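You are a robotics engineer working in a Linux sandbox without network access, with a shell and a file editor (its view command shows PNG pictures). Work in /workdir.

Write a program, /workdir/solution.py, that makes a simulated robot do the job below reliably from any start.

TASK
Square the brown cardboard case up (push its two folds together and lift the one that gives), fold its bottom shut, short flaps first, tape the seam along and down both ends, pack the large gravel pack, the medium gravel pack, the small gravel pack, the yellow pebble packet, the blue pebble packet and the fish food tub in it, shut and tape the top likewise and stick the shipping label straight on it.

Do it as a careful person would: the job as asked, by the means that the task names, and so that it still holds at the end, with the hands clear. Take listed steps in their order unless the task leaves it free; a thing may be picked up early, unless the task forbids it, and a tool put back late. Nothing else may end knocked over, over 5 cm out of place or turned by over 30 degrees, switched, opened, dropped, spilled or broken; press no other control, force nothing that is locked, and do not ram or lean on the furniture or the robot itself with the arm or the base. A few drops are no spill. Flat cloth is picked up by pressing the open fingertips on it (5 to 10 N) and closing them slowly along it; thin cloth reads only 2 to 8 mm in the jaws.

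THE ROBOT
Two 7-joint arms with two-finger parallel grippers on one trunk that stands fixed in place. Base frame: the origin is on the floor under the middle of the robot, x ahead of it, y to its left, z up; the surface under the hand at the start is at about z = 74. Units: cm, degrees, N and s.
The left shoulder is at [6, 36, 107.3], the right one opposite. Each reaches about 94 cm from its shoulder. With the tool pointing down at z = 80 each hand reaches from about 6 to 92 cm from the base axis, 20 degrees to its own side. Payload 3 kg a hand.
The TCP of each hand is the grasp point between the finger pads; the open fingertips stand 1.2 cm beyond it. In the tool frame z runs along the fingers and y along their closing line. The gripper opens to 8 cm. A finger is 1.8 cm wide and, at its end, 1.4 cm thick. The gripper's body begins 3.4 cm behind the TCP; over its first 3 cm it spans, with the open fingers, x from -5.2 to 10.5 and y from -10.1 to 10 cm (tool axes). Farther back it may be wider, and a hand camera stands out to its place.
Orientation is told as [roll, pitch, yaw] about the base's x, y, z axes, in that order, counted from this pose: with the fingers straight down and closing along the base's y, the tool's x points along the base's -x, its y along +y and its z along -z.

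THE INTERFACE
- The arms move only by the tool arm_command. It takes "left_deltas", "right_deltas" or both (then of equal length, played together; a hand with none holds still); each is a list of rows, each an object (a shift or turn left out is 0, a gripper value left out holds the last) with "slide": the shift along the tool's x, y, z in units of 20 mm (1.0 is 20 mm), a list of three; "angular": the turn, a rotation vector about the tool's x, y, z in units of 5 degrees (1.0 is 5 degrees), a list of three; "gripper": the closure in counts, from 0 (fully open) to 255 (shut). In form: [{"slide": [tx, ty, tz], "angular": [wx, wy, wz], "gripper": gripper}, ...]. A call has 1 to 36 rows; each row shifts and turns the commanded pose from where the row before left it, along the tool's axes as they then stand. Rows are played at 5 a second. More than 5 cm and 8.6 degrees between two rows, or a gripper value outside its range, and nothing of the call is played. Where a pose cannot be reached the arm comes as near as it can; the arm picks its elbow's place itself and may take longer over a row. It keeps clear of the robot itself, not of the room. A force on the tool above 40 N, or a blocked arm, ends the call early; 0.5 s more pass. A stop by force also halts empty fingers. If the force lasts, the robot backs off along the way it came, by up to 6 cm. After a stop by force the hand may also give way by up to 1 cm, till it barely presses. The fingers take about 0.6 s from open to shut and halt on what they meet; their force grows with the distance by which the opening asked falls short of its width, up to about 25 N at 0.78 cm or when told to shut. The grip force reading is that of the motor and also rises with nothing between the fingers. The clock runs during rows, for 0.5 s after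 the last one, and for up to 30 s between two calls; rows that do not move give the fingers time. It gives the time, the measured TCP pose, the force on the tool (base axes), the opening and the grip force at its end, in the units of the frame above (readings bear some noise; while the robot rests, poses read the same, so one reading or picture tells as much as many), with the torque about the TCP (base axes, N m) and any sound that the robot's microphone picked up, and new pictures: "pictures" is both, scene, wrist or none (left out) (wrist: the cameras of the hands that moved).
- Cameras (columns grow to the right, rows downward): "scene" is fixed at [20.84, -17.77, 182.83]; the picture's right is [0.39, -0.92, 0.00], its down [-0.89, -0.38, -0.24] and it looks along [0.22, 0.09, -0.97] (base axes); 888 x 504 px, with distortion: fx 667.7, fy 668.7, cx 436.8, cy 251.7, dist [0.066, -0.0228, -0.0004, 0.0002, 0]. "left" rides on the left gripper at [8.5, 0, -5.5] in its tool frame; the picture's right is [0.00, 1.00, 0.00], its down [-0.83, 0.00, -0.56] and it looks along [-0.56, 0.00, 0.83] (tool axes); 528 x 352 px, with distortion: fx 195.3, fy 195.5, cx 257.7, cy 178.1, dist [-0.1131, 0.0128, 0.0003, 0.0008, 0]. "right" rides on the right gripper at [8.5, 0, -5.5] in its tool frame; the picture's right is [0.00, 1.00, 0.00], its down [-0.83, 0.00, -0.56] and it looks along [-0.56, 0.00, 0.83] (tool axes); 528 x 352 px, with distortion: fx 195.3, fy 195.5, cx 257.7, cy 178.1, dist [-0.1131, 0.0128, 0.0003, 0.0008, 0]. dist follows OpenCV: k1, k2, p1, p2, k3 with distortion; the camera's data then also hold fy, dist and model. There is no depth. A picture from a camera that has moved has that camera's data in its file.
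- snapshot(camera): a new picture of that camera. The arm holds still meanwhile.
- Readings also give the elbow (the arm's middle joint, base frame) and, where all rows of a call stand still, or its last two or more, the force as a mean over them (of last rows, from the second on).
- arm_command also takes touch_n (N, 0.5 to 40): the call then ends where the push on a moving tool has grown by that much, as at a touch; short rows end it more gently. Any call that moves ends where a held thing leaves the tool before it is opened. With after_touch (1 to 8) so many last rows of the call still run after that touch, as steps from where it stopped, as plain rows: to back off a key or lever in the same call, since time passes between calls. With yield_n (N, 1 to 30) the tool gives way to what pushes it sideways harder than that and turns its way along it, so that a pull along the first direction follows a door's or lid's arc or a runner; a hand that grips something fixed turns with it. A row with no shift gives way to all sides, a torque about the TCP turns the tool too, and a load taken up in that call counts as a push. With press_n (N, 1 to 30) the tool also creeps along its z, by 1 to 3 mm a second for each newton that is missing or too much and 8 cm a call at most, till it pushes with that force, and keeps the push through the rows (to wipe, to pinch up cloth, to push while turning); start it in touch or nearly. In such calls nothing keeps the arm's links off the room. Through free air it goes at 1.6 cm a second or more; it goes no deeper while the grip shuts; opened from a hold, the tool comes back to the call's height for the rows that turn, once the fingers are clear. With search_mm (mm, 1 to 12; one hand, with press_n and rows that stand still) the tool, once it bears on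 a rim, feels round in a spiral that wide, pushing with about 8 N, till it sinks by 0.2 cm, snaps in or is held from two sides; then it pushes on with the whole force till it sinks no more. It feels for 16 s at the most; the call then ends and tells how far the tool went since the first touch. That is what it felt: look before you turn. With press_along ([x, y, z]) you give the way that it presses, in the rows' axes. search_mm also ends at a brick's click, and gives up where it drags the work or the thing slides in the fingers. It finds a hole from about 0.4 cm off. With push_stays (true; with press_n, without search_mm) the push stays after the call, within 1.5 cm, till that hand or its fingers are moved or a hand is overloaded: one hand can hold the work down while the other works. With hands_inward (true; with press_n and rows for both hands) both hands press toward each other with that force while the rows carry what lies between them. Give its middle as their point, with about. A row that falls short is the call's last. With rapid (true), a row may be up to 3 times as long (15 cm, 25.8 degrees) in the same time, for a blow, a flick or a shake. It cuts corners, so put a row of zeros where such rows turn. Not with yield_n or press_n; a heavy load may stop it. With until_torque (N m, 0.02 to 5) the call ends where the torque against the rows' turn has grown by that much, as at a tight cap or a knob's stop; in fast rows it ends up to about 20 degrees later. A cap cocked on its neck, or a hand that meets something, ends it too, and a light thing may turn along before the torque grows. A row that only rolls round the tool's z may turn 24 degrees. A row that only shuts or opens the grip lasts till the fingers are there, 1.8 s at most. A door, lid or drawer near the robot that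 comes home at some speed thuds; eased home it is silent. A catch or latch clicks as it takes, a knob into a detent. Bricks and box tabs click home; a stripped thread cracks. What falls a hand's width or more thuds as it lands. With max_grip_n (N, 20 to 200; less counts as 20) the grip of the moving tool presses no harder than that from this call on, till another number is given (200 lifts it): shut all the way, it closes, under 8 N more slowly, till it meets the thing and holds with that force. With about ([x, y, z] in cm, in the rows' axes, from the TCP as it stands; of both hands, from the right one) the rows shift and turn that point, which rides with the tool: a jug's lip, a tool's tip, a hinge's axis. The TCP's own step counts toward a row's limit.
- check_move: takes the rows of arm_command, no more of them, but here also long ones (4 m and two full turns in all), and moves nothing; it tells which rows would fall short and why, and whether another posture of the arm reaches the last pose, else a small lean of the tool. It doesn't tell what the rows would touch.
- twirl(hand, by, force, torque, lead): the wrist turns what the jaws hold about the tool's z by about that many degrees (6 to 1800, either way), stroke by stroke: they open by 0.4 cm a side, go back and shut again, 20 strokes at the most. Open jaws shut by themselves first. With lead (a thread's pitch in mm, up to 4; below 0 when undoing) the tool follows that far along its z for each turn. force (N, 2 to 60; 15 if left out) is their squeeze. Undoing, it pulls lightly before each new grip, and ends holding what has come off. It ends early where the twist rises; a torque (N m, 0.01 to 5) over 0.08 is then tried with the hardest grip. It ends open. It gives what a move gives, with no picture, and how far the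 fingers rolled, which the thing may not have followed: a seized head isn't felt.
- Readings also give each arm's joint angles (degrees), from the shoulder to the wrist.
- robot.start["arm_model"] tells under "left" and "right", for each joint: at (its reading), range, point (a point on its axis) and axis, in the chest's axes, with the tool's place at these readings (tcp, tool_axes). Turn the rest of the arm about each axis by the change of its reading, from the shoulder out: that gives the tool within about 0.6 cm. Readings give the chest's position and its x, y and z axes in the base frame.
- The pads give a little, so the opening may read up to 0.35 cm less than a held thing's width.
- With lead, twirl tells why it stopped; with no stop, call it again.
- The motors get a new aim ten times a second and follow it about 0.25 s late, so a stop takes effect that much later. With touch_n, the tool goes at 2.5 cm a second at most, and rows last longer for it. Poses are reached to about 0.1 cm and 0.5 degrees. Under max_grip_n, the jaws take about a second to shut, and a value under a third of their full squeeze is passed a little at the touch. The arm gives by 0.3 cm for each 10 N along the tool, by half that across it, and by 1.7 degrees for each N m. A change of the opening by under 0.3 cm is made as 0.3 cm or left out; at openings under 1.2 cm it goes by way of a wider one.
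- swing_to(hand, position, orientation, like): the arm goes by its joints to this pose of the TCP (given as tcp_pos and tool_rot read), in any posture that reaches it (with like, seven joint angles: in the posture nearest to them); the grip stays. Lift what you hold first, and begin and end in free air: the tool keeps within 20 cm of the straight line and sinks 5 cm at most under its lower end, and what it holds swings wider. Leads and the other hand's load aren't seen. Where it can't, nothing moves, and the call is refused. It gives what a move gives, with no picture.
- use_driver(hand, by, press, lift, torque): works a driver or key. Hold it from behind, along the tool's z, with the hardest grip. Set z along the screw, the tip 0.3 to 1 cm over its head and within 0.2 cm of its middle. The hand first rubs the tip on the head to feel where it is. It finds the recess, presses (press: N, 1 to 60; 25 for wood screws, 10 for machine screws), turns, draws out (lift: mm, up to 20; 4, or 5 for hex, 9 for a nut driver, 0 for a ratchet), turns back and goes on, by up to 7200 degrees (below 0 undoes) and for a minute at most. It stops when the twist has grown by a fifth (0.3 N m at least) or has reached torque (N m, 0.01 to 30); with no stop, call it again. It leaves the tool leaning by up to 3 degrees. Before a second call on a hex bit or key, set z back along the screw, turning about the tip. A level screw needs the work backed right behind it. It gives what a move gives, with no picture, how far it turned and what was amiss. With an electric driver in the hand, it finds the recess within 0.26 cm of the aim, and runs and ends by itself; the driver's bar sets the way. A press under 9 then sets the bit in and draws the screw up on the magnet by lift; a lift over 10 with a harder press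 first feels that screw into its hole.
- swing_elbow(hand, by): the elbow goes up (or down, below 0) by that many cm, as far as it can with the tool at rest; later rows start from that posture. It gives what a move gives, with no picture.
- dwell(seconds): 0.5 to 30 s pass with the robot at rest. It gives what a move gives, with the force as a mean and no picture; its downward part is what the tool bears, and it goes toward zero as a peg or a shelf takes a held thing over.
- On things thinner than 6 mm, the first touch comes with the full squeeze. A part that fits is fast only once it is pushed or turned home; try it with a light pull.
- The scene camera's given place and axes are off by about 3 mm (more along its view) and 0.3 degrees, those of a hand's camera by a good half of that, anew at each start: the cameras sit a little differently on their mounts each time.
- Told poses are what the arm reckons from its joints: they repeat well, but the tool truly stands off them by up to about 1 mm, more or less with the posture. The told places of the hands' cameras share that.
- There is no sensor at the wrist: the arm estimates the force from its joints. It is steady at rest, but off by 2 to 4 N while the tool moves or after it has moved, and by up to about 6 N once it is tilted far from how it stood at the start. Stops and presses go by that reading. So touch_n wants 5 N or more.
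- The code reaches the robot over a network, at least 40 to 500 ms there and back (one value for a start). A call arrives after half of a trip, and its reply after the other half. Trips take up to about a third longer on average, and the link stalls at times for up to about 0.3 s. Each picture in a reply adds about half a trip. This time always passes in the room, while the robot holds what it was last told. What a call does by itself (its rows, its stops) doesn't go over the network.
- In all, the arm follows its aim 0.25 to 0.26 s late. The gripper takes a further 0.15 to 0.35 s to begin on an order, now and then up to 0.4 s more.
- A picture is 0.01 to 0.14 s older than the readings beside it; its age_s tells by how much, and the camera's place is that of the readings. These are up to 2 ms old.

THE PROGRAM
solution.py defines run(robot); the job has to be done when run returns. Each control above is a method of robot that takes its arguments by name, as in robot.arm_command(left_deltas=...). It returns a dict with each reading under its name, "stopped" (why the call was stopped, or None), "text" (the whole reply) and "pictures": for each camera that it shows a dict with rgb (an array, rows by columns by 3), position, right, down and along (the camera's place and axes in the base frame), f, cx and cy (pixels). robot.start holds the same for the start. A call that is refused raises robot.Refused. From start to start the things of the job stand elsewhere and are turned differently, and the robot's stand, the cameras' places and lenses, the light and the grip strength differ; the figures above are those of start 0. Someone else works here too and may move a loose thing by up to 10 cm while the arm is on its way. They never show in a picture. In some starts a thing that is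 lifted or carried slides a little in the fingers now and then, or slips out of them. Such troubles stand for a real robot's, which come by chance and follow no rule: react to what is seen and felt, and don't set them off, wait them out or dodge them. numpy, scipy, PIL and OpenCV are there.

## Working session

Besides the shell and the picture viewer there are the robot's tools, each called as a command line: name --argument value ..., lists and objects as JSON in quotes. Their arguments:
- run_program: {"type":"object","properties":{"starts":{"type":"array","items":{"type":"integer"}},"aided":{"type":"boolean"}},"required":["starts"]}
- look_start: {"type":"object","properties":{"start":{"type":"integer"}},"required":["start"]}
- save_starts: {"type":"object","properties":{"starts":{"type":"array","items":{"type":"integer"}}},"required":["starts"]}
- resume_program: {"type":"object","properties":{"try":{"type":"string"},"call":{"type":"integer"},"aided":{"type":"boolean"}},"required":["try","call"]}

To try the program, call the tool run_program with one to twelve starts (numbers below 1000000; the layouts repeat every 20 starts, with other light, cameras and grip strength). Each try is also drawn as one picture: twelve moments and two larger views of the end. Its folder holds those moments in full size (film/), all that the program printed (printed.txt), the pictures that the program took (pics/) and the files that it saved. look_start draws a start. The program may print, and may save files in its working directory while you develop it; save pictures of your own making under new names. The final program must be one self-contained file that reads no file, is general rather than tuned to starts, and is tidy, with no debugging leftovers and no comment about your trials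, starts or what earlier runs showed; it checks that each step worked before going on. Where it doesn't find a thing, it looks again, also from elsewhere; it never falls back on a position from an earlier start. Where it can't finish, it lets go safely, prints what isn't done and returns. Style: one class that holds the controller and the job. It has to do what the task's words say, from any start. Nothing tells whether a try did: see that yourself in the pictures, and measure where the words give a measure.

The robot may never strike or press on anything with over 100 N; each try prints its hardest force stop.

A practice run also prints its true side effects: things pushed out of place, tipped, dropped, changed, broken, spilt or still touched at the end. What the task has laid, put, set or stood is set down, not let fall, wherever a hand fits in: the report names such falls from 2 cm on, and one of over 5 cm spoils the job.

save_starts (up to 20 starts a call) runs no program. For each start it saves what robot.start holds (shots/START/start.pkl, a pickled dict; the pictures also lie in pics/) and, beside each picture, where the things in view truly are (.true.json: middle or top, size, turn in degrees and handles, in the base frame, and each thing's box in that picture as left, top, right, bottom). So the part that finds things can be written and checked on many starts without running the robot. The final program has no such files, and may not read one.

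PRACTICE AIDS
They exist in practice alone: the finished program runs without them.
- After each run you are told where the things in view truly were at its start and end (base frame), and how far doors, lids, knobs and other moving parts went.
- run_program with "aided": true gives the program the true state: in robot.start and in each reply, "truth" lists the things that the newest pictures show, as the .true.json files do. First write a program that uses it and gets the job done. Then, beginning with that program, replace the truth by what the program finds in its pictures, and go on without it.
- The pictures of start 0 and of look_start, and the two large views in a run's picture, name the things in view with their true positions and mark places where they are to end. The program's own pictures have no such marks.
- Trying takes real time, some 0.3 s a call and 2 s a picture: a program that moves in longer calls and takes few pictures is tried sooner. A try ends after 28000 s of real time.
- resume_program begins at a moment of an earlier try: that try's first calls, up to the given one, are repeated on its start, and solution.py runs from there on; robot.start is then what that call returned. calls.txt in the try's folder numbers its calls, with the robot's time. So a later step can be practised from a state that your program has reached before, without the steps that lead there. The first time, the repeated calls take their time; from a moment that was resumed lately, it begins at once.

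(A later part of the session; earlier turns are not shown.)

```bash
cd /workdir; ls; wc -l src/*.py; cat src/g_tape.py
```

```text
backup
chk.py
crop.py
dbg.py
e1.py
e10.py
e11.py
e12.py
e13.py
e14.py
e2.py
e3.py
e4.py
e5.py
e6.py
e7.py
e8.py
e9.py
ed.py
fin.sh
gdbg.py
geo.py
gt.py
gun.py
kin.py
lg.sh
lib0.py
lv.py
mk.sh
pics
pv.py
runs
shots
show.py
sm.sh
solution.py
src
start0
steps.py
tmp
tools_mont.py
vb.sh
vt.py
wv.py
    95 src/a_head.py
   307 src/ab_see.py
   161 src/b_ctrl.py
   130 src/c_look.py
   111 src/d_square.py
   165 src/dev.py
   111 src/f_flaps.py
   227 src/g_tape.py
   154 src/h_pack.py
    83 src/i_label.py
   103 src/j_job.py
    32 src/x1.py
    20 src/x10.py
    10 src/x11.py
     5 src/x12.py
    24 src/x13.py
    22 src/x14.py
     3 src/x15.py
     8 src/x16.py
    14 src/x17.py
     7 src/x18.py
     9 src/x19.py
    16 src/x2.py
     4 src/x20.py
    48 src/x21.py
    15 src/x22.py
    15 src/x23.py
    14 src/x3.py
     3 src/x4.py
    27 src/x5.py
    10 src/x6.py
    12 src/x7.py
     4 src/x8.py
    11 src/x9.py
     2 src/xall.py
  1982 total

    # ---- taping ----

    @staticmethod
    def on_handle(gun, back=0.0, up=0.0):
        """The grasp of the lying tape gun, slanted so that the handle's end bears on the hand."""
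        return tool_at(gun, (-3.2, -1.7, 2.9 + up), ry(-21) @ DOWN, (0, 0, back))

    def topple_gun(self, stance):
        """Take the tape gun, which stands on edge, by its roll and tip it over: onto its right side,
        unless that takes it far from its place."""
        roll, pitch, _ = stance
        hub = local(self.gun, gun_at(self.gun, stance)[0][1].mean(axis=0))
        way = sin(roll) if sin(roll) * local(self.gun, (*self.gun_place[:2], TABLE))[1] > -8 else -sin(roll)
        foot = vec(0, 2.4 * way, 0)

        def hand(back, tilt=0.0):
            tip = rx(-tilt * way)
            return tool_at(self.gun, foot + tip @ (hub - foot), tip @ ry(pitch) @ DOWN, (0, 0, 3.8 + back))

        self.swing('right', hand(12))
        self.go('right', hand(4), grip=OPEN, step=2)
        if self.go('right', hand(0), step=0.5, touch_n=12):
            raise Trouble('the fingers came down on the tape gun')
        self.grip('right', SHUT)
        self.go('right', *[hand(0, tilt) for tilt in (10, 20, 30, 38, 45)], step=0.7, turn=3)
        self.grip('right', closure(7))
        self.go('right', hand(4, 45), moved(hand(6, 45), 0, 0, 12), step=1.5)

    def relay_gun(self, roll):
        """Lift the tape gun by the end of its handle until it hangs, and lay it in its place, right side up."""
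        def hand(site, roll, rise, lean=0.0, lift=0.0):
            return tool_at(site, (15 - 28 * cos(rise), -1.7 * cos(roll), 2.9 + 27 * sin(rise) + lift),
                           ry(-lean) @ rz(roll) @ DOWN)

        gun, place = self.gun, self.gun_place
        self.swing('right', hand(gun, roll, 0, lift=12))
        self.go('right', hand(gun, roll, 0, lift=4), grip=closure(6))
        self.go('right', hand(gun, roll, 0), step=0.5, touch_n=12)
        self.grip('right', SHUT)
        if not self.holds_gun():
            raise Trouble('the tape gun is not in the fingers')
        self.go('right', *[hand(gun, roll, rise) for rise in (15, 30, 45, 60)], hand(gun, roll, 60, lift=7), step=2)
        over = hand(place, 0, 60, lift=9)[0]
        yaws = np.linspace(wrap(gun[2] + roll + 25) - 25, place[2], 4)
        self.go('right', *[(over, rz(yaw) @ DOWN) for yaw in yaws], hand(place, 0, 70, 45, 6), step=2, turn=6)
        self.go('right', *[hand(place, 0, rise, 0.65 * rise) for rise in (70, 60, 45, 30, 15, 5)], step=1.5)
        self.go('right', hand(place, 0, 0, lift=-0.3), step=0.5, touch_n=10)
        self.grip('right', closure(5))
        self.go('right', hand(place, 0, 0, lift=14), step=2)
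        self.gun = place

    def ready_gun(self):
        """Find the tape gun and see to it that it lies as it should."""
        for _ in range(4):
            stance = self.find_gun()
            roll = stance[0]
            self.gun_place = self.gun_place or tuple(self.gun)
            if abs(roll) == 90:
                self.topple_gun(stance)
            elif roll or abs(wrap(self.gun[2] - self.gun_place[2])) > 45:
                self.relay_gun(roll)
            else:
                return
        raise Trouble('the tape gun does not lie as it should')

    def take_gun(self):
        gun = self.gun
        self.swing('right', self.on_handle(gun, 12, 14), [-35, 0, 0, 125, 0, 55, -45])
        self.go('right', self.on_handle(gun, 12), self.on_handle(gun, 4), grip=OPEN)
        self.confirm('tape gun', ('right',), vivid, lambda p: placed(p, GUN), gun, 0.14, 2.0)
        if self.go('right', self.on_handle(gun), step=0.5, touch_n=12):
            raise Trouble('the fingers met the tape gun too early')
        self.grip('right', SHUT)
        if not self.holds_gun():
            raise Trouble('the tape gun is not in the fingers')
        self.go('right', self.on_handle(gun, up=3), step=0.7)
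        self.go('right', self.on_handle(gun, up=24), step=2)

    def check_gun(self):
        sag = gun_sag(self.look('right')[0], self.pose('right'))
        if sag is None or abs(sag) > 1.3:
            raise Trouble('the tape gun does not sit right in the fingers')
        self.sag, self.unloaded = sag, self.force('right')

    def return_gun(self):
        """Lay the tape gun back. The hand comes down on an arc about the gun's nose, which may hang low."""
        def lowered(angle):
            ahead = rz(place[2]) @ vec(min(10, 27.6 * (1 - cos(angle))), 0, 0)
            return moved(self.on_handle(place, up=27.6 * sin(angle)), *ahead)

        place = self.gun_place
        self.go('right', lowered(70), step=2, turn=5)
        self.go('right', *[lowered(angle) for angle in (50, 40, 30, 20, 10, 4)], step=0.8, persist=True)
        self.go('right', self.on_handle(place, up=-0.3), step=0.4, touch_n=8)
        self.grip('right', closure(4))
        self.go('right', self.on_handle(place, 6), step=1.5, grip=OPEN)
        self.go('right', self.on_handle(place, 12, 14))
        self.gun = place

    def on_seam(self, z):
        """The left hand with one finger over each long flap."""
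        return tool_at(self.site, (0, 8, z), rx(-20) @ rz(-90) @ DOWN, (0.9, 0, TIP))

    def over_seam(self, top):
        self.swing('left', self.on_seam(top + 14), [-45, 15, 0, 100, 0, 60, 45])

    def hold_seam(self, top):
        self.over_seam(top)
        self.go('left', self.on_seam(top + 7), grip=OPEN)
        self.go('left', self.on_seam(top + 0.1), step=0.7)
        self.go('left', self.on_seam(top - 0.5), step=0.2)

    def roller(self, top, y, z, slope):
        """The right hand with the gun's roller at y along the seam and z over it, the handle at this slope."""
        gun = np.column_stack([(0, cos(slope), -sin(slope)), (0, sin(slope), cos(slope)), (1, 0, 0)])
        return tool_at(self.site, vec(0, y, top + z + 0.25) + gun @ vec(-17.3, 3.35, self.sag - 0.7), gun @ ry(-21) @ DOWN)

    def bear_on(self, pose, first, last, step):
        """Go on from pose(first) in small steps until the tape is heard to take or the roller bears hard.
        Returns where that was, or first if neither happened."""
        before = self.rips
        for value in np.arange(first, last, step):
            self.go('right', pose(value), step=0.4, turn=2)
            if self.rips > before or np.linalg.norm(self.force('right') - self.unloaded) > 11:
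                return value
        return first

    def tack(self, top):
        """Join the long flaps with a short piece of tape, so that the left hand can let go of them."""
        roller = functools.partial(self.roller, top)
        self.go('right', roller(-16, 6, 55), step=3, turn=6)
        self.check_gun()
        self.go('right', roller(-2, 6, 55), roller(-2, 2.5, 55), step=2)
        before = self.rips
        z = self.bear_on(lambda z: roller(-2, z, 55), 1.1, -0.3, -0.2)
        for y in (-6, -10):
            z = self.bear_on(lambda z: roller(y, z, 55), z - 0.1, -0.5, -0.2)
        self.go('right', roller(-10, 11, 55), step=1)
        self.go('right', roller(-14, 7, 55), step=2)
        if self.rips < before + 3:
            raise Trouble('the tape did not take')
        self.shift('left', 0, 0, 8, step=2)

    def run_tape(self, top):
        """Run a strip up the left end, along the seam and down the right end, while the left hand steadies the case."""
        roller, end = functools.partial(self.roller, top), HALF_LENGTH

        def steady(x, z):
            return tool_at(self.site, (x, 8, top + z), rz(-30) @ ry(-55) @ DOWN, (0.9, 0, TIP))

        def corner(angle, radius, slope):
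            return roller(end - 0.3 + radius * cos(angle), radius * sin(angle) - 0.3, slope)

        self.go('right', roller(-14, 7, 55), step=3, turn=6)
        self.check_gun()
        self.go('left', steady(-6.3, 8), steady(-6.3, 1), step=2, grip=SHUT)
        self.go('left', steady(-6.3, -0.9), step=0.2)
        self.go('right', roller(10, 6, 70), roller(15, 2, 82), roller(15, -5, 83), step=2, turn=5)
        y = self.bear_on(lambda y: roller(y, -5, 83), end, end - 1, -0.4)
        y = self.bear_on(lambda y: roller(y, -3, 79), y, end - 1, -0.4)
        self.go('right', roller(y, -1, 68), step=0.4, turn=2)
        self.go('right', corner(0, 0.7, 62), corner(30, 1, 58), corner(60, 1, 55), corner(90, 0.85, 55), step=0.3, turn=3)
        z = 0.55
        for y in (10.5, 9, 7, 3, -1, -5, -9):
            z = self.bear_on(lambda z: roller(y, z, 50), z, -0.3, -0.2)
        self.go('right', roller(-12, z, 50), step=1)
        # The left hand moves into the line of the push that is to come.
        self.go('left', steady(-6.3, 1.2), steady(-0.5, 1.2), step=0.7)
        self.go('left', steady(-0.5, -0.8), step=0.2)
        self.go('right', roller(-end - 1, 1, 40), roller(-end - 2, 0, 25), roller(-end - 2, -1, 12), step=0.7, turn=5)
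        y = -end - 1.4
        for z in (-1.3, -3.4, -5.5):
            y = self.bear_on(lambda y: roller(y, z, 12), y, 0.3 - end, 0.15)
        self.go('right', roller(-end - 3, -5, 20), roller(-17, 3, 45), roller(-17, 8, 55), step=1)
        self.go('left', steady(-0.5, 10), step=2)

    def holds_gun(self):
        return 1.7 < self.width('right') < 2.7

    def use_gun(self, top, works):
        """Do the works with the tape gun and lay it back. If it shifts in the fingers or leaves them, take it anew."""
        def use():
            self.take_gun()
            while works:
                works[0](top)
                works.pop(0)
            self.return_gun()
            self.ready_gun()
            if np.any(abs(wrap(vec(*self.gun) - self.gun_place)) > (3, 3, 20)):
                raise Trouble('the tape gun is not back in its place')

        def recover():
            if self.tack in works:
                self.shift('left', 0, 0, 1, step=0.3)
                self.adopt('left')
                self.go('left', self.on_seam(top - 0.5), step=0.2)
            else:
                self.rise('left', TABLE + top + 10)
            self.let_go_right()
            self.ready_gun()

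        self.ready_gun()
        self.retry(use, 7, recover)

    def let_go_right(self):
        if self.holds_gun():
            self.rise('right', self.ALOFT)
            self.return_gun()
        else:
            self.back_out('right')

    def seal(self, top, shut, state):
        """Tape the end that is up. shut() closes its flaps and leaves the left hand on them."""
        bare = 2 * HALF_LENGTH
        for _ in range(3):
            if bare > HALF_LENGTH:
                shut()
                self.use_gun(top, [self.tack, self.run_tape])
            else:
                self.over_seam(top)
                self.use_gun(top, [self.run_tape])
            bare, legs = tape_lengths(self.find_case(**state), self.site, top)
            print('Tape: %.1f cm of the seam are bare, and it runs %.1f and %.1f cm down the ends.' % (bare, *legs))
            if bare <= 0.5 and min(legs) >= 5:
                return
        raise Trouble('the tape does not cover the seam and both ends')
```

```bash
cd /workdir; cat src/a_head.py src/b_ctrl.py; cat src/i_label.py
```

```text
"""Make up a cardboard case, pack it, tape it and label it with a two-armed robot.

Units are cm, degrees, N and s. A pose is a pair (position, rotation matrix of the tool).
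A site is (x, y, yaw): a frame that lies on the table top.
"""
import contextlib
import functools
import itertools
import math

import cv2
import numpy as np
from scipy.optimize import minimize
from scipy.spatial.transform import Rotation

TABLE = 74.0
DOWN = np.diag([-1.0, 1.0, -1.0])   # the tool with its fingers straight down
SIDES = (('left', 1), ('right', -1))
OPEN, SHUT = 0, 255
TIP = 1.2                           # the fingertips' distance beyond the TCP
HALF_LENGTH, HALF_WIDTH, HEIGHT = 12.3, 8.3, 10.3   # the made-up case, outside
TRAY_FLOOR = 0.4
LABEL = (9.6, 6.4)
FEEDER_TOP = 7.5


class Trouble(Exception):
    """A step of the job did not work."""


class Short(Trouble):
    """An arm could not reach its aim."""


def vec(*a):
    return np.array(a, float)


def sin(a):
    return math.sin(math.radians(a))


def cos(a):
    return math.cos(math.radians(a))


def tan(a):
    return math.tan(math.radians(a))


def rx(a):
    return np.array([[1, 0, 0], [0, cos(a), -sin(a)], [0, sin(a), cos(a)]])


def ry(a):
    return np.array([[cos(a), 0, sin(a)], [0, 1, 0], [-sin(a), 0, cos(a)]])


def rz(a):
    return np.array([[cos(a), -sin(a), 0], [sin(a), cos(a), 0], [0, 0, 1]])


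def ramp(t, a, b):
    return min(1.0, max(0.0, (t - a) / (b - a)))


def wrap(a, period=360):
    return (a + period / 2) % period - period / 2


def angle_between(a, b):
    return math.degrees(Rotation.from_matrix(a.T @ b).magnitude())


def world(site, p):
    """A point given in a site's frame, in the base frame."""
    return vec(site[0], site[1], TABLE) + rz(site[2]) @ np.asarray(p, float)


def local(site, p):
    return rz(-site[2]) @ (np.asarray(p, float) - vec(site[0], site[1], TABLE))


def tool_at(site, p, rot, point=(0, 0, 0)):
    """The pose that puts a point of the tool at p, with p and rot given in a site's frame."""
    return world(site, np.asarray(p, float) - rot @ np.asarray(point, float)), rz(site[2]) @ rot


def closure(opening):
    return round(255 * (1 - min(opening, 8.0) / 8))


def moved(pose, *shift):
    return pose[0] + vec(*shift), pose[1]


class Packer:
    HOME = {'left': (vec(34, 20, 116), DOWN), 'right': (vec(34, -48, 116), DOWN)}
    ALOFT = 116
    EASY = [0, -15, 0, 135, 0, 60, 0]   # a posture far from all joint limits

    def __init__(self, robot):
        self.robot = robot
        self.reply = robot.start
        self.aim = {}
        self.adopt('left', 'right')
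        self.table = {}                     # the table's tone in each hand's camera
        self.edge = None                    # the x of the table's near edge
        self.site = self.gun = self.label = None    # where the case, the tape gun and the label were last seen
        self.bench = self.gun_place = None          # where the case is worked on, and where the gun belongs
        self.case = {'turns': 1, 'bottom': (0, 0), 'top': (0, 0)}
        self.shear = 0.0                    # how far the case's walls are out of square
        self.sag = 0.0                      # how far the held tape gun's nose is out of line
        self.unloaded = vec(0, 0, 0)        # the force reading with the tape gun in free air
        self.rips = 0                       # how often tape was heard coming off its roll
        self.held = self.grasp = None       # which of the goods is in the left hand, and the site it was taken at
        self.contents = None                # how the inside of the case looked after the last thing went in
        self.goods = {}                     # the sites of the goods that are still to be packed

    # ---- controller ----

    def pose(self, hand):
        turn = Rotation.from_euler('xyz', self.reply[hand + '_tool_rot'], degrees=True).as_matrix()
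        return vec(*self.reply[hand + '_tcp_pos']), turn @ DOWN

    def force(self, hand):
        return vec(*self.reply[hand + '_contact_force'])

    def width(self, hand):
        return self.reply[hand + '_width']

    def squeeze(self):
        """How hard the hands push toward each other."""
        return np.linalg.norm(self.force('left')[:2] - self.force('right')[:2]) / 2

    def adopt(self, *hands):
        """Take the measured pose as the commanded one, as the robot does after a stop."""
        for hand in hands:
            self.aim[hand] = self.pose(hand)

    def rows(self, ways, step, turn, grips):
        """Cut the hands' ways into equal numbers of rows."""
        rows = {hand: [] for hand in ways}
        for poses in zip(*ways.values()):
            legs = dict(zip(ways, poses))
            n = max(max(1, math.ceil(np.linalg.norm(p - self.aim[hand][0]) / step),
                        math.ceil(angle_between(self.aim[hand][1], rot) / turn))
                    for hand, (p, rot) in legs.items())
            for hand, (p, rot) in legs.items():
                p0, now = self.aim[hand]
                spin = Rotation.from_matrix(now.T @ rot).as_rotvec() / n
                for _ in range(n):
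                    row = {'slide': (now.T @ (p - p0) / n / 2).tolist(),
                           'angular': (np.degrees(spin) / 5).tolist()}
                    if grips.get(hand) is not None:
                        row['gripper'] = int(grips[hand])
                    rows[hand].append(row)
                    now = now @ Rotation.from_rotvec(spin).as_matrix()
                self.aim[hand] = (np.array(p, float), now)
        return rows

    def move(self, ways, step=4.0, turn=8.0, grips=None, persist=False, **options):
        """Lead the hands through lists of poses. Tells whether a touch ended the move.
        With persist, the move is taken up once more after a jolt that leaves no lasting force."""
        rows = self.rows(ways, step, turn, grips or {})
        count = len(next(iter(rows.values())))
        for i in range(0, count, 36):
            self.reply = self.robot.arm_command(
                **{hand + '_deltas': r[i:i + 36] for hand, r in rows.items()}, **options)
            self.rips += sum(line.count('rip') for line in self.reply['text'].split('\n') if line.startswith('heard'))
            why = self.reply['stopped']
            if why:
                if 'touch_n' in options and 'as was asked' in why:
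                    self.adopt(*ways)
                    return True
                self.adopt('left', 'right')
                if persist and all(np.linalg.norm(self.force(hand)) < 20 for hand in ways):
                    gaps = [[np.linalg.norm(p - self.aim[hand][0]) for p, _ in way] for hand, way in ways.items()]
                    rest = {hand: way[np.argmin(np.sum(gaps, axis=0)):] for hand, way in ways.items()}
                    return self.move(rest, step, turn, grips, **options)
                raise Trouble(why.split(';')[0])
        for hand in ways:
            (p, rot), (p1, rot1) = self.pose(hand), self.aim[hand]
            if 'press_n' in options or 'yield_n' in options:
                self.adopt(hand)
            elif np.linalg.norm(p - p1) > 1 + 0.05 * np.linalg.norm(self.force(hand)) or angle_between(rot, rot1) > 6:
                self.adopt(hand)
                raise Short('the %s hand fell short of its aim' % hand)
        return False

    def go(self, hand, *poses, grip=None, **options):
        return self.move({hand: list(poses)}, grips={hand: grip}, **options)

    def both(self, *pairs, grip=None, **options):
        """Lead both hands through pairs of poses (left, right)."""
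        return self.move({'left': [p[0] for p in pairs], 'right': [p[1] for p in pairs]},
                         grips={'left': grip, 'right': grip}, **options)

    def shift(self, hand, *by, **options):
        return self.go(hand, moved(self.aim[hand], *by), **options)

    def rise(self, hand, z, step=2.0):
        """Lift a hand straight up to a height, or as far toward it as the arm reaches."""
        if self.aim[hand][0][2] < z - 1:
            with contextlib.suppress(Short):
                self.shift(hand, 0, 0, z - self.aim[hand][0][2], step=step)

    def grip(self, hand, closure, **options):
        self.reply = self.robot.arm_command(**{hand + '_deltas': [{'gripper': int(closure)}] * 3}, **options)
        return self.width(hand)

    def swing(self, hand, pose, like=None):
        """Take up a posture high above the work, then come down to the pose.
        Where the arm finds no way there, it swings to a place farther to its own side."""
        self.rise(hand, self.ALOFT, 4)
        angles = Rotation.from_matrix(pose[1] @ DOWN.T).as_euler('xyz', degrees=True).tolist()
        side = dict(SIDES)[hand]
        shoulder = vec(6, 36 * side)
        x, y = shoulder + (pose[0][:2] - shoulder) * min(1.0, 62 / np.linalg.norm(pose[0][:2] - shoulder))
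        for aside in (0, 4, 10, 18):
            with contextlib.suppress(self.robot.Refused):
                self.reply = self.robot.swing_to(hand=hand, position=[x, y + aside * side, max(pose[0][2], self.ALOFT)],
                                                 orientation=angles, like=[float(q) for q in like or self.EASY])
                self.adopt(hand)
                if self.reply['stopped']:
                    raise Trouble(self.reply['stopped'].split(';')[0])
                break
        self.go(hand, pose)

    def home(self, *hands):
        for hand in hands or self.HOME:
            self.swing(hand, self.HOME[hand])

    def wait(self, seconds):
        self.reply = self.robot.dwell(seconds=seconds)

    def back_out(self, *hands):
        """Open the hands and lift them clear."""
        for hand in hands:
            self.grip(hand, OPEN)
            with contextlib.suppress(Trouble):
                self.shift(hand, 0, 0, max(2.0, min(14.0, self.ALOFT - self.aim[hand][0][2])), step=2)
            self.adopt(hand)

    @staticmethod
    def retry(step, tries, recover):
        """Do a step; where it fails, recover and do it again."""
        for attempt in range(tries):
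            try:
                if attempt:
                    recover()
                return step()
            except Trouble as trouble:
                if attempt == tries - 1:
                    raise
                print('Trying again, as %s.' % trouble)

    # ---- labelling ----

    @staticmethod
    def at_label(label, along, up):
        """The slanted hand, placed from the free end of the label on its feeder."""
        return tool_at(label, (along - LABEL[0] / 2, 0, FEEDER_TOP + up), ry(-45) @ rz(-90) @ DOWN)

    def take_label(self, label):
        """Pinch the end of the label that overhangs its feeder, and peel the label off."""
        def pinch(along, up):
            return self.at_label(label, along, up)

        self.go('right', pinch(-3, 1.9), grip=closure(4))
        self.confirm('label', ('right',), dark, feeder_at, label, 0.1)
        if self.go('right', pinch(1.5, 1.9), step=0.5, touch_n=12):
            raise Trouble('the fingers met the label feeder')
        self.grip('right', SHUT)
        self.go('right', pinch(1.9, 3), pinch(2.5, 5), pinch(2.5, 9), step=0.3)
        self.go('right', pinch(-4, 14), step=1.5)

    def label_place(self):
        """Where the label belongs: on the near half of the top, along the seam."""
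        return vec(*world(self.site, (-4.15, 0, 0))[:2], self.site[2])

    def see_label(self, views, right_end):
        """The site of the label on the case's top, of which the part left of right_end is searched."""
        top = placed(self.site, [block((-8, 8), (right_end, 12), (HEIGHT,))])
        evidence = [(view, weights * outline(view, top)) for view, weights in weigh(views, white)]
        found, quality = fit(evidence, lambda p: placed(p + vec(0, 0, 90), label_shape(HEIGHT)),
                             self.label_place(), (1, 1, 4), (3, 3, 4))
        if quality < 0.25:
            raise Trouble('the label is not seen on the case')
        return found

    @staticmethod
    def laying(site, y, z, slope, finger=None):
        """The right hand at a slope over the label's site, placed by its TCP or by a fingertip."""
        point = (0, 0, 0) if finger is None else (0, finger, TIP)
        return tool_at(site, (0, y, HEIGHT + z), rx(90 - slope) @ DOWN, point)

    def lay_label(self):
        """Lay the held label's free end on the case, where it does not stick yet, and correct the hand
        until the label lies straight. Returns the site that the hand then goes by."""
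        goal = site = self.label_place()
        for attempt in range(3):
            lay = functools.partial(self.laying, site)
            self.go('right', lay(-1.5, 14, 45), lay(-1.5, 9, 45), step=2.5)
            self.go('right', lay(-1.5, 7, 45), lay(-2.1, 6, 48), lay(-2.7, 4.5, 53), lay(-3.1, 3.5, 60), step=0.5, turn=3)
            found = self.see_label(self.look('left'), -0.5)
            if attempt == 2 or np.all(abs(found - goal) < (0.7, 1.5, 3)):
                return site
            self.go('right', lay(-3.1, 10, 60), step=1)
            site = vec(*world(goal, local(found, (*site[:2], TABLE)))[:2], site[2] + goal[2] - found[2])

    def press_label(self, site):
        """Pin the label down with one finger while the other one, which sticks to it, draws away. Then press it on all over."""
        lay = functools.partial(self.laying, site)

        def dab(y, z):
            return tool_at(self.label_place(), (0, y, HEIGHT + z + TIP), rz(90) @ DOWN)

        self.go('right', lay(-3.1, 2, 60), step=0.1, touch_n=6)
        z = self.aim['right'][0][2] - TABLE - HEIGHT
        for opening in (1.5, 3, 4.4):
            self.go('right', lay(-3.1, z + opening / 6, 60), grip=closure(opening))
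        self.go('right', lay(-4.5, 1, 75, -2.2), lay(-4.5, 0.8, 90, -2.2), step=0.5, turn=4)
        self.go('right', lay(-4.5, -0.3, 90, -2.2), step=0.2)
        self.grip('right', closure(7.4))
        self.go('right', lay(-4.5, 0.6, 90, -2.2), lay(-4.5, 5, 90, -2.2), step=0.7)
        self.go('right', dab(4, 5), grip=closure(2.5), step=2)
        for y in (4, 2, 0, -2, -4):
            self.go('right', dab(y, 1), step=1)
            with contextlib.suppress(Trouble):
                self.go('right', dab(y, -0.3), step=0.2, touch_n=15)
            self.go('right', dab(y, 1), step=0.5)
        self.go('right', dab(-4, 14))

    def check_label(self):
        skew = abs(self.see_label(self.find_case(), -12)[2] - self.site[2])
        print('Label: it lies %.0f degrees off the line of the seam.' % skew)
        if skew > 8:
            raise Trouble('the label is not straight')
```

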